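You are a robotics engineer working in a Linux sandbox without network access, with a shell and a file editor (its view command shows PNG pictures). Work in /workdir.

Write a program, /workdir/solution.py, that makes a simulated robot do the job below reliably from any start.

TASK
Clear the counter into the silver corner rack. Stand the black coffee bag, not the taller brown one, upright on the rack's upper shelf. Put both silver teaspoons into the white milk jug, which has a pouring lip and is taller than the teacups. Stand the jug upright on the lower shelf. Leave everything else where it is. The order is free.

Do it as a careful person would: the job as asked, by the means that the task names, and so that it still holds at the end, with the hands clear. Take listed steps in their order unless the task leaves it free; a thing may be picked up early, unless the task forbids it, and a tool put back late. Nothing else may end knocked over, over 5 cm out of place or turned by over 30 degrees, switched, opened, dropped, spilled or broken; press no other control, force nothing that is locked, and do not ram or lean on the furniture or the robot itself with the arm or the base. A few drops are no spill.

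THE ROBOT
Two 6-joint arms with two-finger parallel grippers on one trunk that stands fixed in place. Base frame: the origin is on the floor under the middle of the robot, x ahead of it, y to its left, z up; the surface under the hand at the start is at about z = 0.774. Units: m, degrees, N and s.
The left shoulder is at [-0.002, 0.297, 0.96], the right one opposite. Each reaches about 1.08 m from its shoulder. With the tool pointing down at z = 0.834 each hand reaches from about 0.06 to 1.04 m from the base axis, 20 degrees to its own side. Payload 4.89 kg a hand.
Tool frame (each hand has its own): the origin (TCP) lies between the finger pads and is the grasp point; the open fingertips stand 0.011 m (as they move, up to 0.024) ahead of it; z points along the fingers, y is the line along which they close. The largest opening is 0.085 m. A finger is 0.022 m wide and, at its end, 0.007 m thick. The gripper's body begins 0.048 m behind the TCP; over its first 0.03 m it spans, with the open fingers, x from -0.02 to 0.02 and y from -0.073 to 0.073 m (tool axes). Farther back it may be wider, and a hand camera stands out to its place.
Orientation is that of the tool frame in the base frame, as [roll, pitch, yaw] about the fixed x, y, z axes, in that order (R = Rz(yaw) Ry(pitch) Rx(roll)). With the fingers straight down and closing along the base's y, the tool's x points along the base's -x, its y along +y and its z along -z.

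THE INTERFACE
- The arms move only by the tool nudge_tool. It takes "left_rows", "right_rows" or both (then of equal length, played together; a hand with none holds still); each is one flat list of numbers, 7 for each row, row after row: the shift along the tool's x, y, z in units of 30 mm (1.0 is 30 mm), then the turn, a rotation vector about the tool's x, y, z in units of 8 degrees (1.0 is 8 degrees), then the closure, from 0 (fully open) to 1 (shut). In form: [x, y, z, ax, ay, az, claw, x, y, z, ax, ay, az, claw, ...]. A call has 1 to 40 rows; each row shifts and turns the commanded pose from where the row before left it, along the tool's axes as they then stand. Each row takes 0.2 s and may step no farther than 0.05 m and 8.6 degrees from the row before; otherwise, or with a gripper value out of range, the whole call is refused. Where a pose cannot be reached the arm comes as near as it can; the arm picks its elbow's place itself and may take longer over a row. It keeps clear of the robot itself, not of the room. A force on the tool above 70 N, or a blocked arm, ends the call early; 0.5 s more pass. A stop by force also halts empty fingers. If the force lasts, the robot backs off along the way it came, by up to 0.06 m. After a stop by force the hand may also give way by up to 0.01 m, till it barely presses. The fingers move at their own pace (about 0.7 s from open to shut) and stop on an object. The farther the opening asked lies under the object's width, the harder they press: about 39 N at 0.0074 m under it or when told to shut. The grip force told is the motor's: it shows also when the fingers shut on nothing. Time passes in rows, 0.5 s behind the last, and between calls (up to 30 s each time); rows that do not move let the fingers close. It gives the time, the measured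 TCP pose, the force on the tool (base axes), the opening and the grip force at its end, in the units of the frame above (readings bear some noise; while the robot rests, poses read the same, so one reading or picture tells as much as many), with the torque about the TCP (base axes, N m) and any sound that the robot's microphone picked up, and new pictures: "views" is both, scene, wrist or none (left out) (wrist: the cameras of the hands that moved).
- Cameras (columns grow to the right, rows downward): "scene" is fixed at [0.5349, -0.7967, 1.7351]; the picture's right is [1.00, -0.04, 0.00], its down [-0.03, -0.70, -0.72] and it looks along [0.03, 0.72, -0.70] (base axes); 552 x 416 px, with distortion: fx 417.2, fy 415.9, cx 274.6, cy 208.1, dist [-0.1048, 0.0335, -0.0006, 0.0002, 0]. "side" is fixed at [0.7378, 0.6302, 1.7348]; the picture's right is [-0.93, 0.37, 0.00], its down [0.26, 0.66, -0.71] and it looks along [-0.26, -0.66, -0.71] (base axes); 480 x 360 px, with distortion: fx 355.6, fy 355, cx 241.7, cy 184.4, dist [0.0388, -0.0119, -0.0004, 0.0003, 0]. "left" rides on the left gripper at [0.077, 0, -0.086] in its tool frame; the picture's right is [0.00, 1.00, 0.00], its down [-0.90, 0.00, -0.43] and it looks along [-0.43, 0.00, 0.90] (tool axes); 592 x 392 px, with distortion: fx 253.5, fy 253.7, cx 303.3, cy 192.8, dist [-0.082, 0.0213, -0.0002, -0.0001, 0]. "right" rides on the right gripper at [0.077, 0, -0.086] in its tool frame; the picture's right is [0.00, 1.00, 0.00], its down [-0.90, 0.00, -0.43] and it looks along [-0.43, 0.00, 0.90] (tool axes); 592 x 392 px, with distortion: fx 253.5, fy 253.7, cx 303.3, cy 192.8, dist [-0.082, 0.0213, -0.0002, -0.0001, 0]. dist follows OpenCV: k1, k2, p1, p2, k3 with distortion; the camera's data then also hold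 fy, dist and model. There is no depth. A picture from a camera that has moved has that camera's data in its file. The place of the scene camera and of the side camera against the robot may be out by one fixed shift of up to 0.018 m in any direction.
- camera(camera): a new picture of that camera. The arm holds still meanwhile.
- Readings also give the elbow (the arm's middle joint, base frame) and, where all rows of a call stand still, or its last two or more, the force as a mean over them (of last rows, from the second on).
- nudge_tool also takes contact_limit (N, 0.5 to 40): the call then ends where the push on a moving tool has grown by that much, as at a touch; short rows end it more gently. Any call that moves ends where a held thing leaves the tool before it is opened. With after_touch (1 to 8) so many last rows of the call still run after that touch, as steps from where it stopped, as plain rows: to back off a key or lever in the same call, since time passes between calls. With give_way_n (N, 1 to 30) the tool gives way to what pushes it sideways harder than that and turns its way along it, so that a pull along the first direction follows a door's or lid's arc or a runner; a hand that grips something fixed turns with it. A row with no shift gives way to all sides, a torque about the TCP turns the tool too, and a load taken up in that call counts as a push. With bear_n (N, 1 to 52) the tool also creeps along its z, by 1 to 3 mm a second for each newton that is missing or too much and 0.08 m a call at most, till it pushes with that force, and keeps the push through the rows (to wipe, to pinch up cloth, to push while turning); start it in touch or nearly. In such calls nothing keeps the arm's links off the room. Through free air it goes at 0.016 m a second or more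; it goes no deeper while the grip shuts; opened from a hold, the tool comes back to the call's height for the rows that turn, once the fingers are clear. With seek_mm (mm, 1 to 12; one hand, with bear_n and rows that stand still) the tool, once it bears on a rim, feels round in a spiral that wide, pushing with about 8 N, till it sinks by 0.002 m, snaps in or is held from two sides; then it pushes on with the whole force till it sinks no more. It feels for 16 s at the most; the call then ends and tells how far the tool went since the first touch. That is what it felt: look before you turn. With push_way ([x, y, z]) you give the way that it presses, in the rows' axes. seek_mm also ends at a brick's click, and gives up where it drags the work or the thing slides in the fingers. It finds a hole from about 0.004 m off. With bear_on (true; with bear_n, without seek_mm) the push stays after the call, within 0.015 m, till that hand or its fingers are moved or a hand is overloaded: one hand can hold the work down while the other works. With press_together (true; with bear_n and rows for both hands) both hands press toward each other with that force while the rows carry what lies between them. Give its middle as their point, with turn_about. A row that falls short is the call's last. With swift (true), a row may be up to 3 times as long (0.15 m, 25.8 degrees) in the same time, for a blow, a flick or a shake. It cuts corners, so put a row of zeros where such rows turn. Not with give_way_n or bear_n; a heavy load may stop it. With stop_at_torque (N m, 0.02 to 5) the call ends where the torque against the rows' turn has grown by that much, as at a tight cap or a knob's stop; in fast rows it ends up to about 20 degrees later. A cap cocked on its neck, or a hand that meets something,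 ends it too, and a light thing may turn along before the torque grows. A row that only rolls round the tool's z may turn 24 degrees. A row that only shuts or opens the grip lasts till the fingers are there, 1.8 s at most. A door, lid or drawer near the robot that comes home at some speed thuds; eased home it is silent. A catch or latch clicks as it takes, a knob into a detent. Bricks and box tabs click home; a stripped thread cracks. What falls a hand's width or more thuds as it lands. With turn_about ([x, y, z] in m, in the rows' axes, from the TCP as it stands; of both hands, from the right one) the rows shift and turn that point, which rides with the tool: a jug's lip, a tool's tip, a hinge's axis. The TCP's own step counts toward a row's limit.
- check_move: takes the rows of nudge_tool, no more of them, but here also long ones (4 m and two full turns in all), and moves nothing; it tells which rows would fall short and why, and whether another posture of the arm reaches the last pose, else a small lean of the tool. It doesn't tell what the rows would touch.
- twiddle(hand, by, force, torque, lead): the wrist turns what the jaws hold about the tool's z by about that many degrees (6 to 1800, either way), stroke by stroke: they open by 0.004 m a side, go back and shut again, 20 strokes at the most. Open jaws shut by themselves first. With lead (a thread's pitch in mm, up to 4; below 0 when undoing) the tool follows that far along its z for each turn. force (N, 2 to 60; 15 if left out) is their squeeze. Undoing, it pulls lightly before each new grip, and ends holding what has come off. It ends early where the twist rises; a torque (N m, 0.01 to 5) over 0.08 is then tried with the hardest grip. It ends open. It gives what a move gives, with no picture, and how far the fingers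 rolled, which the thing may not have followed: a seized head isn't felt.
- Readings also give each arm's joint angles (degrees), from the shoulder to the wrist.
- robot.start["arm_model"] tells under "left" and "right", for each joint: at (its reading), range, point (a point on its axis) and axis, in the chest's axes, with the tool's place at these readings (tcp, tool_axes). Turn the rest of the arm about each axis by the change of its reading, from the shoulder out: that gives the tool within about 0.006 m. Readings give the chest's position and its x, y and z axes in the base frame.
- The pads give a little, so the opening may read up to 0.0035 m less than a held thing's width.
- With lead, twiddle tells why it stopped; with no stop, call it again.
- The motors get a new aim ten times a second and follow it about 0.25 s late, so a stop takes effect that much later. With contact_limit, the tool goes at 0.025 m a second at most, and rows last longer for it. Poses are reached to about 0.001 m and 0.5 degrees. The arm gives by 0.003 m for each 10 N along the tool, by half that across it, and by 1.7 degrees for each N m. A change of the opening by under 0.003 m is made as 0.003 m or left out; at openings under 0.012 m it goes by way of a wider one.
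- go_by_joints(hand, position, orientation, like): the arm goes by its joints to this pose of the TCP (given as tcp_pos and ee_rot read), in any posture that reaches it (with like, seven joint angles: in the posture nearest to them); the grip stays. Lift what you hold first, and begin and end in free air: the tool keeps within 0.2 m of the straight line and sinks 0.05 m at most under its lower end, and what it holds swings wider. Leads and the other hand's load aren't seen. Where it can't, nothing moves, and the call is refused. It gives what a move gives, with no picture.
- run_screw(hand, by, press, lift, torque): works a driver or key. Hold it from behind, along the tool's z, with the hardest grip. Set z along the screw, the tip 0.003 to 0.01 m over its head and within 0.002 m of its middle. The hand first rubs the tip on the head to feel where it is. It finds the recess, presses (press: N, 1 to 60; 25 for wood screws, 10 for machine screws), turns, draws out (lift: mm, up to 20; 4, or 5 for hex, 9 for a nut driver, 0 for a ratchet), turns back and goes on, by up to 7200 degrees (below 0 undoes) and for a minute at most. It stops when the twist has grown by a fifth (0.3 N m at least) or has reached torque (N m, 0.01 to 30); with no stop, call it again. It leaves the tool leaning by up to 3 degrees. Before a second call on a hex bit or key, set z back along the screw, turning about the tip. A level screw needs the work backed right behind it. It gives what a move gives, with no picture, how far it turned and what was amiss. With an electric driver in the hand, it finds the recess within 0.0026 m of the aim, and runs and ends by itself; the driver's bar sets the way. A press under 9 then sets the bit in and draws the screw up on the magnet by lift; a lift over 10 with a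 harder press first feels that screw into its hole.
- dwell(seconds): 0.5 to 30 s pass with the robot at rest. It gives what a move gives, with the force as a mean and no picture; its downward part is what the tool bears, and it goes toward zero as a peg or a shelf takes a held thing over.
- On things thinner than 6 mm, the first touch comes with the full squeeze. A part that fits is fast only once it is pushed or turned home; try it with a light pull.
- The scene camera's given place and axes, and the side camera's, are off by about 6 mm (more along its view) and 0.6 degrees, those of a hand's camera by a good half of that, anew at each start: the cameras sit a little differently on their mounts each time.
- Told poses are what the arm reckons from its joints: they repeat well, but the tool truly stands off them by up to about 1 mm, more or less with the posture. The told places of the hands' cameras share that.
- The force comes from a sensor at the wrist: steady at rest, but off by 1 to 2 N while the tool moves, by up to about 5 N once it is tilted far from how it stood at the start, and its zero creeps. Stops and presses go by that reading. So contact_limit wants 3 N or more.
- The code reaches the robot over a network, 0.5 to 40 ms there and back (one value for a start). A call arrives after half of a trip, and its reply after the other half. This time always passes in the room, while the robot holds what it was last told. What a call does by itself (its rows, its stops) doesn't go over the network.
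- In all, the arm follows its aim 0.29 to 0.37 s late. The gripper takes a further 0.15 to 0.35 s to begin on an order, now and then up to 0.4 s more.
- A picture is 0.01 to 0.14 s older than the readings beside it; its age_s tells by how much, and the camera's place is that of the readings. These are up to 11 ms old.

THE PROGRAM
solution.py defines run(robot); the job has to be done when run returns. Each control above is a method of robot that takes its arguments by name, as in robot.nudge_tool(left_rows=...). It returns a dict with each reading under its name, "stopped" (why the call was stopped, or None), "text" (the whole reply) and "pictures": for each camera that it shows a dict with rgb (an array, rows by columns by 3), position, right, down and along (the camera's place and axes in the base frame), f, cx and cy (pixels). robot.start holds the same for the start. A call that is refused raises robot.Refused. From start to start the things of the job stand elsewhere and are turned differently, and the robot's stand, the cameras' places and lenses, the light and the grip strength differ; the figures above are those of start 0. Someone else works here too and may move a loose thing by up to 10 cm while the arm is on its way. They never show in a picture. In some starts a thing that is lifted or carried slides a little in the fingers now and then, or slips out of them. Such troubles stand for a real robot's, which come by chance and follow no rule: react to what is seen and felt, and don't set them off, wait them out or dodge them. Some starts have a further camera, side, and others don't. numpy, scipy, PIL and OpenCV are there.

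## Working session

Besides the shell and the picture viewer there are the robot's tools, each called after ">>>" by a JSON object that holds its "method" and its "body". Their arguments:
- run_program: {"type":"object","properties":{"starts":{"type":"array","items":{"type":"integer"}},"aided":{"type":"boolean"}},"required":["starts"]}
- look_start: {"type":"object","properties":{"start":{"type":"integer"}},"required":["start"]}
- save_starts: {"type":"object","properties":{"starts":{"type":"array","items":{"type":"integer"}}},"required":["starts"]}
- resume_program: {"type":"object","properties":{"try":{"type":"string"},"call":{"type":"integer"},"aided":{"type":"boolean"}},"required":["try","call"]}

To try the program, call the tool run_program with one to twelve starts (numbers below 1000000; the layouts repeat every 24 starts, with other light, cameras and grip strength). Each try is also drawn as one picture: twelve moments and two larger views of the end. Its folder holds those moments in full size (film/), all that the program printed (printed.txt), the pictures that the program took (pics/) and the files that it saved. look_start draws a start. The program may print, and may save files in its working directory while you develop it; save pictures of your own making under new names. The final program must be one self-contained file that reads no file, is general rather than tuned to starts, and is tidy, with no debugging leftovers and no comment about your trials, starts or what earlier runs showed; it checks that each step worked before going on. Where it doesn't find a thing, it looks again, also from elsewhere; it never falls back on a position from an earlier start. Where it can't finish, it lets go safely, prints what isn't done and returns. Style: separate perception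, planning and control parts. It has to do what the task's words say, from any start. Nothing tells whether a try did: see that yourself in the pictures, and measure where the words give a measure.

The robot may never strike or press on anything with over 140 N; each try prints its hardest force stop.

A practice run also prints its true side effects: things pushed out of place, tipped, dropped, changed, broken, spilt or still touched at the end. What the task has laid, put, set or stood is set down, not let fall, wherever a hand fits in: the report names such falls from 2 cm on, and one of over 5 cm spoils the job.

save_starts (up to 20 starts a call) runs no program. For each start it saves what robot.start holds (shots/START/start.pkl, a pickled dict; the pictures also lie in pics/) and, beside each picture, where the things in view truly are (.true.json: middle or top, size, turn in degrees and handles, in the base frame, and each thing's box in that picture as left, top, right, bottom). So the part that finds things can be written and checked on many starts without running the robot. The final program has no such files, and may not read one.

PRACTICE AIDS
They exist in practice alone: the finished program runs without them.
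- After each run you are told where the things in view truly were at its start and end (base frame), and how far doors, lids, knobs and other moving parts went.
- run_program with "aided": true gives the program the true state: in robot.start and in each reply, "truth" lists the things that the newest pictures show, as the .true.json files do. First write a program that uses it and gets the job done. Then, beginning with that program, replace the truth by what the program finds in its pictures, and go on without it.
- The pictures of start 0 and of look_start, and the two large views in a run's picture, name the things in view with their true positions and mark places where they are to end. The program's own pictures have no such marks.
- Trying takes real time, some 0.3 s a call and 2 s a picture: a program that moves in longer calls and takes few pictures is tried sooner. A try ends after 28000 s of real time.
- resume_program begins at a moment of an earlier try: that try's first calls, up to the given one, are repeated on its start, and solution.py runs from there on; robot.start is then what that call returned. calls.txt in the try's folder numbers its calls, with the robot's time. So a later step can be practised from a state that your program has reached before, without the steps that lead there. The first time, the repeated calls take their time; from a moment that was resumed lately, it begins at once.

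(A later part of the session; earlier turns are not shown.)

```bash
cd /workdir; cat dev/parts/10_geometry.py dev/parts/20_shapes.py
```

```text
"""Clear the counter into the corner rack.

The black coffee bag is stood on the upper shelf, both teaspoons go into the
milk jug, and the jug is stood on the lower shelf.

Parts: geometry, shapes, perception, planning, control, and the job itself.
Lengths are in metres and angles in degrees; a pose is a 4 x 4 matrix.
"""
import itertools
import math
from dataclasses import dataclass, field, replace
from functools import cached_property

import cv2
import numpy as np
from scipy import ndimage
from scipy.optimize import least_squares
from scipy.spatial import ConvexHull
from scipy.spatial.transform import Rotation

# =============================================================================
# Geometry
# =============================================================================

HANDS = ("left", "right")
UP = np.array([0.0, 0.0, 1.0])
inv = np.linalg.inv
norm = np.linalg.norm


def make_pose(axes, position):
    pose = np.eye(4)
    pose[:3, :3], pose[:3, 3] = axes, position
    return pose


def shift(x=0.0, y=0.0, z=0.0):
    return make_pose(np.eye(3), (x, y, z))


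def turn(axis, degrees):
    """The turn about "x", "y" or "z" as a pose; an array of angles gives an array of poses."""
    angle = np.radians(degrees)
    i, j = {"x": (1, 2), "y": (2, 0), "z": (0, 1)}[axis]
    pose = np.zeros(np.shape(angle) + (4, 4)) + np.eye(4)
    pose[..., i, i] = pose[..., j, j] = np.cos(angle)
    pose[..., j, i] = np.sin(angle)
    pose[..., i, j] = -np.sin(angle)
    return pose


def twist(vector):
    """The pose given by a shift and a rotation vector."""
    return make_pose(cv2.Rodrigues(np.radians(vector[3:]))[0], vector[:3])


def untwist(pose):
    return np.r_[pose[:3, 3], Rotation.from_matrix(pose[:3, :3]).as_rotvec(degrees=True)]


def apply(pose, points):
    """Points of a pose's frame in the outer frame; an array of poses gives an array of point sets."""
    offset = pose[:3, 3] if pose.ndim == 2 else pose[..., None, :3, 3]
    return np.asarray(points) @ np.swapaxes(pose[..., :3, :3], -1, -2) + offset


def unit(vectors):
    return vectors / np.maximum(norm(vectors, axis=-1, keepdims=True), 1e-12)


def wrap(degrees):
    return (degrees + 180.0) % 360.0 - 180.0


def bearing(vector):
    return math.degrees(math.atan2(vector[1], vector[0]))


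def tilt(pose):
    """The angle between a pose's z axis and the vertical."""
    return math.degrees(math.acos(np.clip(pose[2, 2], -1.0, 1.0)))


def gap(a, b):
    """The distance and the angle between two poses."""
    step = untwist(inv(a) @ b)
    return norm(step[:3]), norm(step[3:])


def glide(a, b, step=0.01, angle=3.0):
    """Poses along the straight way from a to b, both included."""
    way = untwist(inv(a) @ b)
    count = max(1, math.ceil(max(norm(way[:3]) / step, norm(way[3:]) / angle)))
    return np.array([a @ twist(way * part) for part in np.linspace(0.0, 1.0, count + 1)])


def glide_through(poses, step=0.01, angle=3.0):
    legs = [glide(a, b, step, angle)[1:] for a, b in zip(poses, poses[1:])]
    return np.concatenate([[poses[0]], *legs])


def lattice(*axes):
    """All combinations of the values on the axes, as an array of points."""
    return np.stack(np.meshgrid(*axes, indexing="ij"), axis=-1)


def span(reach, step):
    """Values from -reach to reach, with zero among them."""
    count = round(reach / step)
    return np.arange(-count, count + 1) * step


class DistanceField:
    """The distance to the filled cells of a grid."""

    def __init__(self, filled, origin, step):
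        self.origin, self.step = np.asarray(origin), step
        self.last = np.array(filled.shape) - 1
        cells = ndimage.distance_transform_edt(~filled) - ndimage.distance_transform_cdt(filled) + filled
        self.values = (cells * step).astype(np.float32)

    def __call__(self, points):
        cell = (points - self.origin) / self.step
        inside = np.clip(cell, 0, self.last)
        beyond = cell - inside
        index = (inside + 0.5).astype(np.intp)
        return (self.values[index[..., 0], index[..., 1], index[..., 2]]
                + 0.7 * self.step * np.sqrt(np.einsum("...i,...i", beyond, beyond)))


# =============================================================================
# Shapes
# =============================================================================

def box(xs, ys, zs):
    return lattice(xs, ys, zs).reshape(-1, 3)


def ring(radius, z, count=24):
    angle = np.linspace(0.0, 2 * math.pi, count, endpoint=False)
    return np.c_[radius * np.cos(angle), radius * np.sin(angle), np.full(count, z)]


def loft(sections):
    """The convex parts between each cross-section and the next."""
    return [np.vstack(pair) for pair in zip(sections, sections[1:])]


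def pouch(half_width, profile):
    """A bag from its (height, back, front) profile."""
    return np.vstack([box((-half_width, half_width), (back, front), [z]) for z, back, front in profile])


@dataclass(eq=False)
class Shape:
    """A rigid thing as convex parts; its origin lies on the surface that it normally stands on."""
    name: str
    parts: list
    mouth: np.ndarray = None

    @cached_property
    def corners(self):
        return np.vstack(self.parts)

    @cached_property
    def middle(self):
        return np.array([0.0, 0.0, self.corners[:, 2].max() / 2])

    def cells(self, step, border):
        """A grid round the shape: its points, and which of them are filled."""
        low, high = self.corners.min(0) - border, self.corners.max(0) + border
        points = lattice(*(np.arange(a, b + step, step) for a, b in zip(low, high)))
        filled = np.zeros(points.shape[:3], bool)
        for part in self.parts:
            first, last = ((np.array([part.min(0), part.max(0)]) - low) / step + 0.5).astype(int)
            region = tuple(slice(a, b + 1) for a, b in zip(first, last))
            planes = ConvexHull(part).equations
            filled[region] |= (points[region] @ planes[:, :3].T + planes[:, 3]).max(-1) < step / 2
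        return points, filled

    @cached_property
    def distance(self):
        points, filled = self.cells(0.0025, 0.04)
        return DistanceField(filled, points[0, 0, 0], 0.0025)

    @cached_property
    def skin(self):
        """Points all over the surface, about a centimetre apart."""
        points, filled = self.cells(0.0025, 0.005)
        points = np.vstack([self.corners, points[filled & ~ndimage.binary_erosion(filled)]])
        return points[np.unique(np.round(points / 0.012), axis=0, return_index=True)[1]]

    def resting(self, attitude):
        """The pose in which the shape, so turned, touches z = 0 with its middle over the origin."""
        x, y, _ = apply(attitude, self.middle)
        return shift(-x, -y, -apply(attitude, self.corners)[:, 2].min()) @ attitude


def jug_shape():
    """The handle points along +x and the lip along -x."""
    belly = [(0.0265, 0.0), (0.0325, 0.010), (0.0365, 0.022), (0.0375, 0.034), (0.0365, 0.046), (0.0335, 0.060)]
    neck = [belly[-1], (0.0300, 0.076), (0.0295, 0.088), (0.0312, 0.0975)]
    lip = np.array([(-0.0385, 0.003, 0.099), (-0.0385, -0.003, 0.099), (-0.020, 0.024, 0.0975),
                    (-0.020, -0.024, 0.0975), (-0.0295, 0.0, 0.082)])
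    loop = np.array([(0.035, 0.028), (0.049, 0.032), (0.062, 0.043), (0.071, 0.056), (0.0725, 0.068),
                     (0.067, 0.080), (0.056, 0.088), (0.043, 0.089), (0.029, 0.082)])
    across = unit(np.gradient(loop, axis=0))[:, ::-1] * (1, -1)
    section = ring(1.0, 0.0, 8)
    handle = [np.c_[x + 0.0045 * a * section[:, 0], 0.007 * section[:, 1], z + 0.0045 * b * section[:, 0]]
              for (x, z), (a, b) in zip(loop, across)]
    parts = [np.vstack([ring(*level) for level in belly]), *loft([ring(*level) for level in neck])]
    mouth = ring(0.0268, 0.0965)
    return Shape("milk jug", parts + [lip] + loft(handle), mouth), Shape("jug's body", parts, mouth)


def spoon_shape():
    """The bowl points along +x."""
    stem = [(-0.070, 0.0036, 0.002), (-0.045, 0.0038, 0.0045), (-0.02, 0.0034, 0.008), (0.005, 0.0024, 0.012),
            (0.020, 0.0022, 0.013), (0.029, 0.0045, 0.011)]
    oval = ring(1.0, 0.0, 20)
    bowl = np.vstack([oval * (0.0220, 0.0145, 0.0) + (0.048, 0.0, 0.008), oval * (0.008, 0.005, 0.0) + (0.047, 0.0, 0.0)])
    return Shape("teaspoon", [bowl] + loft([box([x], (-w, w), (z - 0.001, z + 0.001)) for x, w, z in stem]))


# The rack's frame has its origin on the counter under the middle of the shelves, with the
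# straight sides towards +x (the wall) and +y.
SHELF_HEIGHTS = {"lower": 0.0135, "upper": 0.2635}
RACK_CORNER = np.array([0.105, 0.105])
RACK_RADIUS = 0.259
RIM_HEIGHT = 0.044
# The middles of the flowers that are punched into each shelf.
FLOWERS = np.array([(-110.8, 71.2), (-47.7, 57.8), (12.5, 68.3), (70.2, 68.9), (-92.2, 9.3), (-27.0, -0.1),
                    (36.1, 13.4), (78.6, -26.3), (-49.7, -47.5), (26.5, -41.7), (8.8, -92.0), (71.1, -109.4)]) / 1000


def rack_shape():
    arc = np.radians(np.linspace(183.0, 267.0, 15))
    edge = RACK_CORNER + np.vstack([(0.0, 0.0), (0.012 - RACK_RADIUS, 0.0), RACK_RADIUS * np.c_[np.cos(arc), np.sin(arc)],
                                    (0.0, 0.012 - RACK_RADIUS), (0.0, 0.0)])
    top = SHELF_HEIGHTS["upper"] + RIM_HEIGHT
    parts = [box((x - 0.008, x + 0.008), (0.104, 0.109), (0.0, top)) for x in (-0.108, 0.058)]
    parts.append(box((0.104, 0.109), (-0.098, -0.082), (0.0, top)))
    parts.append(box((-0.112, 0.062), (0.104, 0.109), (top, top + 0.05)))
    for z in SHELF_HEIGHTS.values():
        parts.append(np.vstack([box([x], [y], (z - 0.002, z)) for x, y in edge]))
        parts += loft([np.vstack([box([x * k], [y * k], (z, z + RIM_HEIGHT)) for k in (1.0, 0.98)]) for x, y in edge])
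    return Shape("corner rack", parts)


JUG, JUG_BODY = jug_shape()
SPOON = spoon_shape()
RACK = rack_shape()
# A bag's printed front faces +y; its sealed top edge runs along x, above the front.
BAG = Shape("black coffee bag", [pouch(0.0592, [(0.0, -0.043, 0.029), (0.05, -0.042, 0.035), (0.097, -0.036, 0.040),
                                                (0.16, -0.002, 0.044), (0.232, 0.043, 0.045)])])
BROWN_BAG = Shape("brown coffee bag", [pouch(0.052, [(0.0, -0.044, 0.035), (0.06, -0.046, 0.040), (0.12, -0.040, 0.043),
                                                     (0.19, -0.01, 0.045), (0.278, 0.040, 0.044)])])
```

```bash
cd /workdir; cat dev/parts/25_robot.py dev/parts/30_pictures.py
```

```text
# =============================================================================
# The robot's geometry
# =============================================================================

MAX_OPENING = 0.085
FINGER_HALF_WIDTH = 0.011
TOOL_DOWN = turn("y", 180.0)
HAND_CAMERA = shift(0.077, 0.0, -0.086) @ turn("y", -25.5) @ turn("z", 90.0)


def fingertip(opening):
    """How far the fingertips stand ahead of the TCP."""
    return math.sqrt(0.0571 ** 2 - (opening / 2 - 0.0055) ** 2) - 0.0328


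def linkage(opening):
    """The (y, z) places of one finger's pivots: at the palm, at the pad, at the outer knuckle and at the crank."""
    half, tip = opening / 2, fingertip(opening)
    crank = math.radians(33.5) - math.asin((half - 0.0055) / 0.0571)
    return np.array([(0.0132, -0.0775), (half + 0.008, tip - 0.044), (half + 0.026, tip - 0.050),
                     (0.0306 + 0.0317 * math.cos(crank), -0.0835 + 0.0317 * math.sin(crank))])


def hand_parts(opening):
    """The front of the gripper as convex parts in the tool frame."""
    half, tip = opening / 2, fingertip(opening)
    finger = [box((-0.011, 0.011), (half, half + 0.007), (tip - 0.038, tip)),
              box((-0.008, 0.008), (half, half + 0.014), (tip - 0.045, tip - 0.008)),
              np.vstack([box((-0.018, 0.018), (y - 0.005, y + 0.005), (z - 0.005, z + 0.005)) for y, z in linkage(opening)])]
    palm = np.vstack([box((-0.012, 0.012), (-0.02, 0.02), [-0.048]), box((-0.02, 0.02), (-0.04, 0.04), [-0.075])])
    return finger + [part * (1, -1, 1) for part in finger] + [palm]


def hand_balls(opening):
    """The gripper and its camera as balls (x, y, z, radius) in the tool frame; the pads' come first."""
    half, tip = opening / 2, fingertip(opening)
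    palm, pad, knuckle, crank = linkage(opening)
    finger = [(x, half + 0.0035, tip - back, 0.004) for x in (-0.0075, 0.0075) for back in (0.0035, 0.013, 0.026)]
    finger += [(0.0, half + 0.0075, tip - 0.019, 0.007)]
    finger += [(x, y, z, 0.009) for x in (-0.01, 0.01) for y, z in (pad, (palm + pad) / 2, knuckle, (knuckle + crank) / 2, crank)]
    finger += [(0.0, 0.008, -0.068, 0.02), (0.0, 0.025, -0.088, 0.022), (-0.047, 0.012, -0.089, 0.013), (-0.047, 0.012, -0.109, 0.013)]
    balls = [(x, side * y, z, radius) for x, y, z, radius in finger for side in (1, -1)]
    balls += [(*point, 0.012) for point in ring(0.029, -0.108, 8)]
    balls += [(0.0, 0.0, z, 0.042) for z in (-0.13, -0.16, -0.19)]
    return np.array(balls + [(0.082, 0.0, -0.097, 0.02), (0.055, 0.0, -0.112, 0.01)])


PAD_BALLS = 14


class Kinematics:
    """One arm's closed-form kinematics, elbow up and wrist unflipped. The left arm mirrors the right."""

    def __init__(self, hand, model, chest):
        self.mirror = np.diag([1.0, 1.0 if hand == "right" else -1.0, 1.0, 1.0])
        base, shoulder, _, elbow, wrist1, wrist2, wrist3 = np.array(model["point"])
        across, outward = np.array(model["axis"])[[1, 5]]
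        self.base = chest @ shift(*base) @ self.mirror
        self.upper = norm(np.cross(elbow - shoulder, across))
        self.fore = norm(np.cross(wrist1 - elbow, across))
        self.aside = abs((wrist2 - base) @ across)
        self.link = abs((wrist3 - wrist2) @ outward)
        self.tool = norm(np.cross(np.array(model["tcp"]) - wrist2, outward))
        self.limits = np.delete(np.array(model["range"]), 2, axis=0) + (4.0, -4.0)
        self.limits[2, 0] = 12.0
        self.limits[4] = (14.0, 160.0)

    def frames(self, joints):
        q = np.moveaxis(np.asarray(joints, float), -1, 0)
        upper = self.base @ turn("z", q[0]) @ turn("y", q[1])
        fore = upper @ shift(z=self.upper) @ turn("y", q[2])
        wrist = fore @ shift(z=self.fore) @ turn("y", -q[3])
        tool = wrist @ shift(self.link, self.aside) @ turn("x", 90 - q[4]) @ TOOL_DOWN @ turn("z", q[5])
        return upper, fore, wrist, tool @ shift(z=self.tool) @ self.mirror

    def forward(self, joints):
        return self.frames(joints)[-1]

    def inverse(self, poses):
        """Joint angles for an array of tool poses; NaN where a pose is out of reach."""
        local = inv(self.base) @ poses @ self.mirror @ shift(z=-self.tool)
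        x, y, z = np.moveaxis(local[..., :3, 3], -1, 0)
        with np.errstate(invalid="ignore"):
            radial = np.sqrt(x * x + y * y - self.aside ** 2)
            pan = np.degrees(np.arctan2(y, x) - np.arctan2(self.aside, radial))
            local = turn("z", -pan) @ local
            swing = np.degrees(np.arccos(local[..., 1, 2]))
            pitch = np.arctan2(-local[..., 0, 2], -local[..., 2, 2])
            radial, z = radial - self.link * np.cos(pitch), z + self.link * np.sin(pitch)
            bend = np.arccos((radial ** 2 + z ** 2 - self.upper ** 2 - self.fore ** 2) / (2 * self.upper * self.fore))
        lean = np.arctan2(radial, z) - np.arctan2(self.fore * np.sin(bend), self.upper + self.fore * np.cos(bend))
        lean, bend, pitch = np.degrees([lean, bend, pitch])
        rest = np.swapaxes(turn("y", pitch) @ turn("x", 90 - swing) @ TOOL_DOWN, -1, -2) @ local
        roll = np.degrees(np.arctan2(rest[..., 1, 0], rest[..., 0, 0]))
        joints = np.stack([pan, lean, bend, wrap(lean + bend - pitch - 100) + 100, swing, roll], axis=-1)
        allowed = ((joints >= self.limits[:, 0]) & (joints <= self.limits[:, 1])).all(-1, keepdims=True)
        return np.where(allowed, joints, np.nan)

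    def strain(self, joints):
        """A cost that grows as joints near their limits."""
        room = np.minimum(joints - self.limits[:, 0], self.limits[:, 1] - joints)
        return (np.clip(1 - room / 20.0, 0, 1) ** 2).sum(-1)

    def balls(self, joints, opening):
        """Centres and radii of the balls that cover the hand and, with a margin, the arm."""
        upper, fore, wrist, tool = self.frames(joints)
        links = [(tool, hand_balls(opening)),
                 (tool, [(0, 0, z - self.tool, 0.055) for z in (0.01, -0.035)]),
                 (wrist, [(0, y, 0, 0.058) for y in (-0.01, 0.04, 0.085)]),
                 (wrist, [(x, self.aside, 0, 0.055) for x in (-0.035, 0.005, 0.05)]),
                 (fore, [(0, 0.007, z, 0.06) for z in np.linspace(0.05, self.fore - 0.05, 6)]),
                 (fore, [(0, y, 0, 0.075) for y in (0.01, 0.08, 0.15)]),
                 (upper, [(0, 0.138, z, 0.07) for z in np.linspace(0.2, self.upper - 0.07, 3)])]
        centres = np.concatenate([apply(frame, np.array(balls)[:, :3]) for frame, balls in links], axis=-2)
        return centres, np.concatenate([np.array(balls)[:, 3] for _, balls in links])


# =============================================================================
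# Perception: pictures and outlines
# =============================================================================

def blur(image, sigma):
    return cv2.GaussianBlur(image, (0, 0), sigma)


def disc(radius):
    return cv2.getStructuringElement(cv2.MORPH_ELLIPSE, (2 * radius + 1, 2 * radius + 1))


def sample(image, pixels, outside=0.0):
    """The image's interpolated values at an array of (column, row) places."""
    places = np.asarray(pixels, np.float32).reshape(-1, 2)
    rows = np.resize(places, (len(places) // 1024 + 1, 1024, 2))
    values = cv2.remap(image, rows, None, cv2.INTER_LINEAR, borderValue=(outside,) * 4)
    return values.reshape((-1,) + image.shape[2:])[:len(places)].reshape(np.shape(pixels)[:-1] + image.shape[2:])


def told_pose(picture):
    axes = np.c_[picture["right"], picture["down"], picture["along"]]
    return make_pose(Rotation.from_matrix(axes).as_matrix(), picture["position"])


class View:
    """A picture with its camera's pose. `clear` is 1 where the robot does not hide the room."""

    def __init__(self, picture, pose):
        rgb = np.asarray(picture["rgb"], np.float32)
        self.pose = pose
        self.focal = np.array([picture["f"], picture.get("fy", picture["f"])])
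        self.centre = np.array([picture["cx"], picture["cy"]]) - 0.5
        self.distortion = np.asarray(picture.get("dist", np.zeros(5)), float)
        self.clear = np.ones(rgb.shape[:2], np.float32)
        grey = rgb.mean(2)
        low, high = np.percentile(grey[::4, ::4], (50, 85))
        self.colour = rgb / np.maximum(rgb[(grey >= low) & (grey <= high)].mean(0), 1.0)
        self.grey = self.colour.mean(2)

    @property
    def eye(self):
        return self.pose[:3, 3]

    def project(self, points):
        """Pixels of base-frame points; those beside or behind the camera land far outside."""
        local = (points - self.eye) @ self.pose[:3, :3]
        depth = np.maximum(local[..., 2], 1e-3)
        x, y = local[..., 0] / depth, local[..., 1] / depth
        k1, k2, p1, p2, k3 = self.distortion
        r2 = np.minimum(x * x + y * y, 3.0)
        gain = 1 + r2 * (k1 + r2 * (k2 + r2 * k3)) + 2 * np.clip(p1 * y + p2 * x, -0.1, 0.1)
        return np.stack([x * gain + p2 * r2, y * gain + p1 * r2], -1).clip(-20, 20) * self.focal + self.centre

    def sees(self, points):
        return sample(self.clear, self.project(points)) > 0.99

    def cover(self, parts):
        """The mask of what convex parts, given in the base frame, cover."""
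        mask = np.zeros(self.grey.shape, np.uint8)
        for part in parts:
            ahead = part[(part - self.eye) @ self.pose[:3, 2] > 0.01]
            if len(ahead) > 2:
                hull = cv2.convexHull(np.round(self.project(ahead) * 16).astype(np.int32))
                cv2.fillConvexPoly(mask, hull, 1, shift=4)
        return mask

    @cached_property
    def slope(self):
        """The brightness gradient per pixel, relative to the brightness there."""
        level = np.log(blur(self.grey, 0.8) + 0.5) * 1.5
        return np.dstack([cv2.Sobel(level, -1, 1, 0, scale=0.125), cv2.Sobel(level, -1, 0, 1, scale=0.125)])


@dataclass
class Outline:
    """Places where a thing shows an edge in one view."""
    points: np.ndarray    # in the thing's frame
    normals: np.ndarray   # outward, in the picture
    inner: np.ndarray     # on the edge of its mouth, not on its silhouette

    def __getitem__(self, keep):
        return Outline(self.points[keep], self.normals[keep], self.inner[keep])


def trace(view, pose, corners, spacing):
    """Evenly spaced points round a convex part's silhouette, their normals, and its sides as lines."""
    pixels = view.project(apply(pose, corners))
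    hull = cv2.convexHull(pixels.astype(np.float32), returnPoints=False)[:, 0]
    hull = np.r_[hull, hull[0]]
    sides = np.diff(pixels[hull], axis=0)
    normals = unit(sides)[:, ::-1] * (1, -1)
    ends = np.r_[0.0, np.cumsum(norm(sides, axis=1) + 1e-9)]
    along = np.arange(spacing / 2, ends[-1], max(spacing, ends[-1] / 400))
    side = np.searchsorted(ends, along) - 1
    share = ((along - ends[side]) / np.diff(ends)[side])[:, None]
    points = corners[hull[side]] * (1 - share) + corners[hull[side + 1]] * share
    return points, normals[side], np.c_[normals, -(normals * pixels[hull[:-1]]).sum(1)]


def outline(view, shape, pose, spacing=2.5):
    """The edges that a shape in this pose would show."""
    traces = [trace(view, pose, part, spacing) for part in shape.parts]
    points, normals = (np.vstack([t[k] for t in traces]) for k in (0, 1))
    beside = view.project(apply(pose, points)) + 0.8 * normals
    keep = np.all([(beside @ lines[:, :2].T + lines[:, 2]).max(1) > 0 for _, _, lines in traces], axis=0)
    if len(traces) > 1:
        points, normals = points[keep], normals[keep]
    count = len(points)
    if shape.mouth is not None and unit(view.eye - apply(pose, shape.mouth.mean(0))) @ pose[:3, 2] > 0.25:
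        more = trace(view, pose, shape.mouth, spacing)
        points, normals = np.vstack([points, more[0]]), np.vstack([normals, more[1]])
    return Outline(points, normals, np.arange(len(points)) >= count)


def nearest_edges(view, pixels, normals, polarity, reach):
    """Search along each normal for an edge: its offset in pixels and a weight from 0 to 1.

    Polarity is 1 where it is brighter outside, -1 where it is darker and 0 where either may be.
    """
    offsets = span(reach + 0.5, 0.5)
    places = pixels[:, None] + offsets[:, None] * normals[:, None]
    rise = (sample(view.slope, places) * normals[:, None]).sum(-1)
    polarity = np.reshape(polarity, (-1, 1))
    strength = np.abs(rise) * (1 - np.abs(polarity) * (rise * polarity < 0))
    before, here, after = strength[:, :-2], strength[:, 1:-1], strength[:, 2:]
    peak = (here >= before) & (here > after) & (sample(view.clear, places)[:, 1:-1] > 0.99)
    merit = peak * here ** 2 / (here ** 2 + 0.03 ** 2)
    best = (np.arange(len(pixels)), (merit * here ** 0.3 * np.exp(-(offsets[1:-1] / reach) ** 2)).argmax(1))
    bend = np.minimum(before[best] - 2 * here[best] + after[best], -1e-6)
    return offsets[best[1] + 1] + np.clip(0.25 * (before[best] - after[best]) / bend, -0.25, 0.25), merit[best]


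def edge_equations(view, pose_of, values, edges, polarity, reach):
    """Normal equations that draw an outline, placed by pose_of(values), onto the picture's edges."""
    pixels = view.project(apply(pose_of(values), edges.points))
    miss, weight = nearest_edges(view, pixels, edges.normals, polarity, reach)
    moved = view.project(apply(np.array([pose_of(values + step) for step in 0.01 * np.eye(len(values))]), edges.points))
    jacobian = ((moved - pixels) * edges.normals).sum(-1) / 0.01
    weight = weight / (1 + (miss / (0.3 * reach)) ** 2)
    return (jacobian * weight) @ jacobian.T, (jacobian * weight) @ miss
```

```bash
cd /workdir; cat dev/parts/32_cameras.py dev/parts/50_space.py dev/parts/70_control.py
```

```text
# =============================================================================
# Perception: the hand cameras' mounts and the rack
# =============================================================================

# Straight stretches of the open gripper's outline as its own camera sees it (one half, tool frame).
GRIPPER_EDGES = np.array([
    [(11.0, -46.38, 7.61), (11.0, -41.57, 7.36)], [(5.12, -42.5, 10.6), (-8.8, -42.5, 10.07)],
    [(-10.08, -42.5, 8.07), (-10.3, -42.5, -23.07)], [(7.66, -55.61, -21.69), (7.56, -55.59, -2.05)],
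    [(17.34, -28.03, -50.81), (17.47, -19.82, -60.4)], [(10.83, -13.39, -48.7), (10.62, -6.92, -48.67)],
    [(10.76, -5.45, -49.33), (10.78, -0.21, -50.7)], [(8.46, -18.95, -51.24), (8.72, -15.9, -50.11)],
    [(8.33, -22.72, -54.19), (8.53, -20.58, -52.32)], [(7.72, -64.61, -33.02), (8.13, -59.6, -31.52)],
    [(12.68, -71.34, -57.12), (12.74, -72.92, -44.03)], [(12.56, -68.83, -34.79), (13.22, -62.28, -35.79)],
    [(12.79, -55.67, -33.6), (12.59, -53.91, -29.71)]]) / 1000
MOUNT_SPREAD = np.array([0.003, 0.003, 0.003, 0.25, 0.25, 0.25])
ROUGH_COUNTER_HEIGHT = 0.774
FLOWER_RADIUS = 0.0145


def find_mount(pictures):
    """A hand camera's true pose in the tool frame, from pictures of its open gripper."""
    view = View({**pictures[0], "rgb": np.mean([p["rgb"] for p in pictures], axis=0)}, HAND_CAMERA)
    stretches = np.vstack([GRIPPER_EDGES, GRIPPER_EDGES[:, ::-1] * (1, -1, 1)])
    points = np.linspace(stretches[:, 0], stretches[:, 1], 8, axis=1)
    normals = unit(np.gradient(view.project(points), axis=1))[..., ::-1] * (1, -1)
    edges = Outline(points.reshape(-1, 3), normals.reshape(-1, 2), np.zeros(points.size // 3, bool))

    def seeming(values):
        return twist(values * MOUNT_SPREAD)

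    offsets, few = lattice(*[span(0.012, 0.0012)] * 3).reshape(-1, 1, 3), edges[::3]
    rise = (sample(blur(view.slope, 1.5), view.project(few.points + offsets)) * few.normals).sum(-1)
    values = np.r_[offsets[np.clip(rise, 0, 0.1).sum(1).argmax(), 0], 0, 0, 0] / MOUNT_SPREAD
    for reach in (5, 4, 3, 2, 2, 2):
        matrix, pull = edge_equations(view, seeming, values, edges, 1, reach)
        values = values + np.linalg.solve(matrix + 0.5 * np.eye(6), pull - 0.5 * values)
    return inv(seeming(values)) @ HAND_CAMERA


def flower_match(patch, step):
    """How much each place of a straightened patch looks like one of the rack's dark flowers."""
    radius = norm(lattice(*[span(0.023, step)] * 2), axis=-1)
    flower = blur(((radius > 0.003) & (radius < FLOWER_RADIUS)).astype(np.float32), 0.0025 / step)
    flower = (flower.mean() - flower) / flower.std() / flower.size
    patch = blur(np.log(patch + 0.2), 0.002 / step)
    variance = cv2.blur(patch ** 2, flower.shape) - cv2.blur(patch, flower.shape) ** 2
    return cv2.filter2D(patch, -1, flower) / np.sqrt(np.maximum(variance, 0) + 0.02 ** 2)


def spot_rack(view):
    """The rack's most likely pose by the pattern of flowers in one view."""
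    step = 0.004
    places = lattice(np.arange(0.2, 1.4, step), span(1.0, step), [ROUGH_COUNTER_HEIGHT + SHELF_HEIGHTS["lower"]])[:, :, 0]
    match = flower_match(sample(view.grey, view.project(places), 1.0), step) * view.sees(places)
    match = cv2.dilate(np.clip(match - 0.4, 0, 1), disc(1))
    border = 40
    padded, (rows, columns) = np.pad(match, border), match.shape
    best_score, best_pose = -1.0, None
    for yaw in range(0, 360, 3):
        cells = np.round(FLOWERS @ turn("z", yaw)[:2, :2].T / step).astype(int) + border
        votes = sum(padded[i:i + rows, j:j + columns] for i, j in cells)
        if votes.max() > best_score:
            x, y, _ = places.reshape(-1, 3)[votes.argmax()]
            best_score, best_pose = votes.max(), shift(x, y, ROUGH_COUNTER_HEIGHT) @ turn("z", yaw)
    return best_pose


def sight_flowers(view, rack, reach):
    """The lower shelf's flowers that show near where this rack pose puts them, and their pixels."""
    step, points, pixels = 0.001, [], []
    around = lattice(*[span(reach + 0.023, step)] * 2, [0.0])[:, :, 0]
    near = norm(around, axis=-1) <= reach
    for flower in np.c_[FLOWERS, np.full(len(FLOWERS), SHELF_HEIGHTS["lower"])]:
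        places = view.project(apply(rack, flower + around))
        match = flower_match(sample(view.grey, places, 1.0), step) * near
        if match.max() > 0.72 and sample(view.clear, places).min() > 0.99:
            points.append(flower)
            pixels.append(np.average(places.reshape(-1, 2), 0, np.clip(match - match.max() + 0.05, 0, 1).ravel()))
    return np.reshape(points, (-1, 3)), np.reshape(pixels, (-1, 2))


def fit_rack(views, rack, height_spread):
    """Refine the rack's pose; also gives how many flower sightings agree with it."""
    start, agreeing = rack, 0
    for reach in (0.02, 0.008):
        sightings = [(view, *sight_flowers(view, rack, reach)) for view in views]

        def moved(values):
            return start @ shift(*values[:3] / 1000) @ turn("z", values[3])

        def misses(values):
            pixels = [view.project(apply(moved(values), points)) - seen for view, points, seen in sightings]
            return np.r_[np.vstack(pixels).ravel(), values[2] / 1000 / height_spread]

        fit = least_squares(misses, np.zeros(4), loss="soft_l1", f_scale=0.5)
        rack, agreeing = moved(fit.x), int((norm(fit.fun[:-1].reshape(-1, 2), axis=1) < 1.5).sum())
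    return rack, agreeing


def find_rack(hand_views, fixed_views):
    """The rack's pose, which also gives the counter's height, or None."""
    guesses = []
    for guess in map(spot_rack, hand_views + fixed_views):
        if all(gap(guess, other)[0] > 0.015 for other in guesses):
            guesses.append(guess)
    rack, agreeing = max((fit_rack(hand_views, guess, 0.02) for guess in guesses), key=lambda fit: fit[1])
    return rack if agreeing >= 10 else None


# =============================================================================
# Planning: free space, paths and viewpoints
# =============================================================================

FAR = 0.08          # distances beyond this do not matter
WANTED_ROOM = 0.035


@dataclass(eq=False)
class Thing:
    shape: Shape
    pose: np.ndarray

    @property
    def middle(self):
        return apply(self.pose, self.shape.middle)

    def distance(self, points):
        result = np.full(points.shape[:-1], FAR)
        corners = apply(self.pose, self.shape.corners)
        near = ((points > corners.min(0) - FAR) & (points < corners.max(0) + FAR)).all(-1)
        result[near] = self.shape.distance(apply(inv(self.pose), points[near]))
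        return result


@dataclass
class Scene:
    """What is known of the room."""
    counter: float = ROUGH_COUNTER_HEIGHT
    wall: np.ndarray = None          # a pose on the wall whose x axis points into it
    things: list = field(default_factory=list)
    clutter: DistanceField = None    # to whatever else stands on the counter
    unusable: DistanceField = None   # to whatever is not bare counter

    def without(self, *things):
        return replace(self, things=[thing for thing in self.things if thing not in things])

    def distance(self, points):
        """The distance to the nearest obstacle other than the counter's top."""
        x, y, z = np.moveaxis(points, -1, 0)
        beam = np.maximum(x - 0.17, z - 0.80)
        mast = np.hypot(x + 0.06, y) - 0.12
        result = np.minimum(np.minimum(beam, mast), FAR)
        if self.wall is not None:
            result = np.minimum(result, (self.wall[:3, 3] - points) @ self.wall[:3, 0])
        if self.clutter is not None:
            low = z < self.counter + 0.2
            result[low] = np.minimum(result[low], self.clutter(points[low]))
        for thing in self.things:
            result = np.minimum(result, thing.distance(points))
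        return result


@dataclass
class Space:
    """The scene as one arm meets it, with the other arm standing still."""
    scene: Scene
    arm: Kinematics
    other: tuple = None   # the other arm's balls

    def without(self, *things):
        return replace(self, scene=self.scene.without(*things))

    def room(self, joints, opening, load=None):
        """The least clearance of the arm, and of a load's points (tool frame), for an array of postures."""
        result = np.full(joints.shape[:-1], -1.0)
        valid = ~np.isnan(joints).any(-1)
        postures = joints[valid]
        if len(postures):
            batches = np.array_split(postures, len(postures) // 2000 + 1)
            result[valid] = np.concatenate([self._room(batch, opening, load) for batch in batches])
        return result

    def _room(self, joints, opening, load):
        centres, radii = self.arm.balls(joints, opening)
        room = self.scene.distance(centres)
        room = np.where(room < FAR, room - radii, FAR)
        above = centres[..., 2] - self.scene.counter - radii
        above[:, :PAD_BALLS] += 0.02
        room = np.minimum(room, above).min(1)
        ends, links = slice(-34, -18), slice(-12, None)
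        room = np.minimum(room, 0.03 + ball_gap(centres[:, ends], radii[ends], centres[:, links], radii[links]))
        room = np.minimum(room, ball_gap(centres[:, :-12], radii[:-12], self.arm.base[None, :3, 3], np.array([0.17])))
        if self.other is not None:
            room = np.minimum(room, ball_gap(centres[:, -34:], radii[-34:], *self.other) - 0.04)
        if load is not None:
            points = apply(self.arm.forward(joints), load)
            room = np.minimum(room, np.minimum(self.scene.distance(points), points[..., 2] - self.scene.counter + 0.01).min(1))
        return room


def ball_gap(centres, radii, other_centres, other_radii):
    """The least gap between two sets of balls, for an array of such sets."""
    between = centres[..., :, None, :] - other_centres[..., None, :, :]
    return (np.sqrt(np.einsum("...i,...i", between, between)) - radii[:, None] - other_radii).min((-1, -2))


def find_path(start, goal, room, low, high):
    """Waypoints from start to goal that keep clear, or None (two random trees, then shortcuts).

    The coordinates are scaled to act like metres; room(points) gives the clearance at each.
    """
    ends = np.array([start, goal])
    end_room = room(ends)
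    rng = np.random.default_rng(0)

    def free(a, b):
        points = np.linspace(a, b, int(norm(b - a) / 0.012) + 2)
        eased = (end_room - 0.004 + 0.12 * norm(points[:, None] - ends, axis=2)).min(1)
        return bool((room(points) >= np.minimum(eased, WANTED_ROOM)).all())

    def grow(tree, target, reach):
        route = min(tree, key=lambda route: norm(route[-1] - target))
        way = target - route[-1]
        point = route[-1] + way * min(1.0, reach / max(norm(way), 1e-9))
        if not free(route[-1], point):
            return False
        tree.append(route + [point])
        return True

    if end_room.min() <= -1.0:
        return None
    if free(start, goal):
        return [start, goal]
    trees = [[start]], [[goal]]
    for attempt in range(500):
        one, two = trees[attempt % 2], trees[1 - attempt % 2]
        if grow(one, rng.uniform(low, high), rng.choice([0.05, 0.12, 0.25])) and grow(two, one[-1][-1], np.inf):
            break
    else:
        return None
    path = trees[0][-1] + trees[1][-1][-2::-1]
    for _ in range(12):
        for i in range(len(path) - 2, 0, -1):
            if free(path[i - 1], path[i + 1]):
                del path[i]
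                continue
            between = path[i - 1] + rng.uniform() * (path[i + 1] - path[i - 1])
            point = path[i] + rng.uniform(0.0, 0.6, len(start)) * (between - path[i])
            if free(path[i - 1], point) and free(point, path[i + 1]):
                path[i] = point
    return path


JOINT_LEVERS = np.radians([0.7, 0.7, 0.5, 0.3, 0.3, 0.12])


def plan_travel(space, start, goal, opening, load=None):
    """Legs of tool poses that take the arm from one posture to another, or None."""
    low = np.maximum(np.minimum(start, goal) - 35, space.arm.limits[:, 0])
    high = np.minimum(np.maximum(start, goal) + 35, space.arm.limits[:, 1])
    path = find_path(start * JOINT_LEVERS, goal * JOINT_LEVERS, lambda points: space.room(points / JOINT_LEVERS, opening, load),
                     low * JOINT_LEVERS, high * JOINT_LEVERS)
    return path and [space.arm.forward(np.linspace(a, b, int(norm(b - a) / 0.01) + 2) / JOINT_LEVERS)
                     for a, b in zip(path, path[1:])]


def plan_level_carry(space, start, goal, opening, load):
    """Legs of tool poses from start to goal that turn a load about the vertical alone, or None."""
    lever = math.radians(0.2)
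    joints = space.arm.inverse(np.array([start, goal]))
    if np.isnan(joints).any():
        return None
    change = goal[:3, :3] @ start[:3, :3].T
    swing = (joints[1] - joints[0]) @ (1, 0, 0, 0, 0, -1) * space.arm.mirror[1, 1]
    yaw = swing + wrap(bearing((change[0, 0] + change[1, 1], change[1, 0] - change[0, 1])) - swing)

    def poses(points):
        result = turn("z", points[:, 3] / lever) @ start
        result[:, :3, 3] = points[:, :3]
        return result

    ends = np.array([np.r_[start[:3, 3], 0.0], np.r_[goal[:3, 3], yaw * lever]])
    path = find_path(*ends, lambda points: space.room(space.arm.inverse(poses(points)), opening, load),
                     ends.min(0) - (0.2, 0.2, 0.0, 0.1), ends.max(0) + (0.2, 0.2, 0.15, 0.1))
    if path is None:
        return None
    legs = [poses(np.linspace(a, b, int(norm(b - a) / 0.01) + 2)) for a, b in zip(path, path[1:])]
    return legs + [glide(legs[-1][-1], goal)]


def aim_camera(target, azimuth, slant, distance, roll):
    """Tool poses that show the target in the part of the picture that the fingers leave free."""
    back = np.zeros(np.shape(distance) + (4, 4)) + np.eye(4)
    back[..., 2, 3] = -distance
    towards = shift(*target) @ turn("z", azimuth) @ turn("y", 180.0 + slant)
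    return towards @ back @ turn("z", roll) @ turn("x", -13.0) @ inv(HAND_CAMERA)


def plan_viewpoints(space, joints, opening, marks, distance, slant, subject=None, earlier=()):
    """(cost, posture) for looks at the marks, best first, from other directions than earlier eyes."""
    target = marks.mean(0)
    options = lattice(np.arange(0.0, 360.0, 20.0), np.arange(5.0, 70.0, 12.0), distance * np.array([1.0, 1.25, 1.6]),
                      np.arange(0.0, 360.0, 90.0)).reshape(-1, 4)
    tools = aim_camera(target, *options.T)
    postures = space.arm.inverse(tools)
    keep = space.room(postures, opening) > 0.03
    options, postures, eyes = options[keep], postures[keep], (tools[keep] @ HAND_CAMERA)[:, :3, 3]
    rays = marks[:, None] + np.linspace(0.05, 0.95, 60)[:, None] * (eyes[:, None, None] - marks[:, None])
    hidden = (replace(space.scene.without(subject), clutter=None).distance(rays).min(-1) < 0.004).mean(-1)
    cost = (4 * hidden + np.abs(options[:, 1] - slant) / 25 + 2 * (options[:, 2] / distance - 1)
            + 1.2 * norm((postures - joints) * JOINT_LEVERS, axis=1) + 0.5 * space.arm.strain(postures))
    for eye in earlier:
        apart = np.degrees(np.arccos(np.clip(unit(eyes - target) @ unit(eye - target), -1, 1)))
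        cost += 3 * np.clip(1 - apart / 45, 0, 1)
    return [(cost[i], postures[i]) for i in np.argsort(cost)[:5]]


# =============================================================================
# Control
# =============================================================================

ROW_SHIFT, ROW_TURN, ROWS_PER_CALL = 0.03, 8.0, 40
# The longest shift and turn of one row.
BRISK, STEADY, SLOW, CREEP = (0.042, 7.5), (0.022, 5.0), (0.005, 2.0), (0.001, 1.0)


class Trouble(Exception):
    """A step did not work out."""


def pace(leg, speed):
    """One pose for each row along a leg, easing in and out."""
    steps = np.array([gap(a, b) for a, b in zip(leg, leg[1:])])
    progress = np.r_[0.0, np.cumsum((steps / speed).max(1) + 1e-9)]
    ramp = 3.0 if speed[0] > SLOW[0] else 1.0
    for count in itertools.count(1):
        shares = np.minimum(np.minimum(np.arange(count) + 1, count - np.arange(count)) / ramp, 1.0)
        if shares.sum() >= progress[-1]:
            break
    places = np.interp(np.cumsum(shares) / shares.sum() * progress[-1], progress, np.arange(len(leg)))
    firsts = np.minimum(places.astype(int), len(leg) - 2)
    return [leg[i] @ twist(untwist(inv(leg[i]) @ leg[i + 1]) * (place - i)) for i, place in zip(firsts, places)]


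class Arm:
    """Moves one arm and reads its sensors."""

    def __init__(self, robot, hand):
        self.robot, self.hand = robot, hand
        self.reading = robot.start
        self.kinematics = Kinematics(hand, robot.start["arm_model"][hand], shift(*robot.start["chest position"]))
        self.asked_opening = min(self.opening, MAX_OPENING)

    @property
    def pose(self):
        axes = Rotation.from_euler("xyz", self.reading[f"{self.hand}_ee_rot"], degrees=True).as_matrix()
        return make_pose(axes, self.reading[f"{self.hand}_tcp_pos"])

    @property
    def joints(self):
        return np.delete(self.reading[f"{self.hand}_joint angles"], 2)

    @property
    def opening(self):
        return self.reading[f"{self.hand}_opening"]

    @property
    def force(self):
        return np.array(self.reading[f"{self.hand}_ft_force"])

    def _play(self, steps, **options):
        """Send tool-frame steps as rows; gives why the robot stopped, or None."""
        closure = 1.0 - self.asked_opening / MAX_OPENING
        rows = [[*(step[:3] / ROW_SHIFT), *(step[3:] / ROW_TURN), closure] for step in steps]
        for first in range(0, len(rows), ROWS_PER_CALL):
            numbers = [float(value) for row in rows[first:first + ROWS_PER_CALL] for value in row]
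            try:
                self.reading = self.robot.nudge_tool(**{f"{self.hand}_rows": numbers}, **options)
            except self.robot.Refused as refusal:
                raise Trouble(f"the {self.hand} arm refused a move: {refusal}") from refusal
            if self.reading["stopped"]:
                return self.reading["stopped"]
        return None

    def follow(self, legs, speed, touch=None):
        """Follow legs of tool poses, up to a touch of that force if one is given; gives why it stopped, or None."""
        lead_in = glide(self.pose, legs[0][0])
        if gap(lead_in[0], lead_in[-1])[0] > 0.003 or gap(lead_in[0], lead_in[-1])[1] > 1.0:
            legs = [lead_in, *legs]
        poses = [self.pose] + [pose for leg in legs for pose in pace(leg, speed)]
        steps = [untwist(inv(a) @ b) for a, b in zip(poses, poses[1:])]
        return self._play(steps, contact_limit=touch) if touch else self._play(steps + [np.zeros(6)])

    def move(self, goal, speed, touch=None):
        return self.follow([glide(self.pose, goal)], speed, touch)

    def set_opening(self, opening):
        self.asked_opening = float(np.clip(opening, 0.0, MAX_OPENING))
        self._play([np.zeros(6)] * 3)
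```

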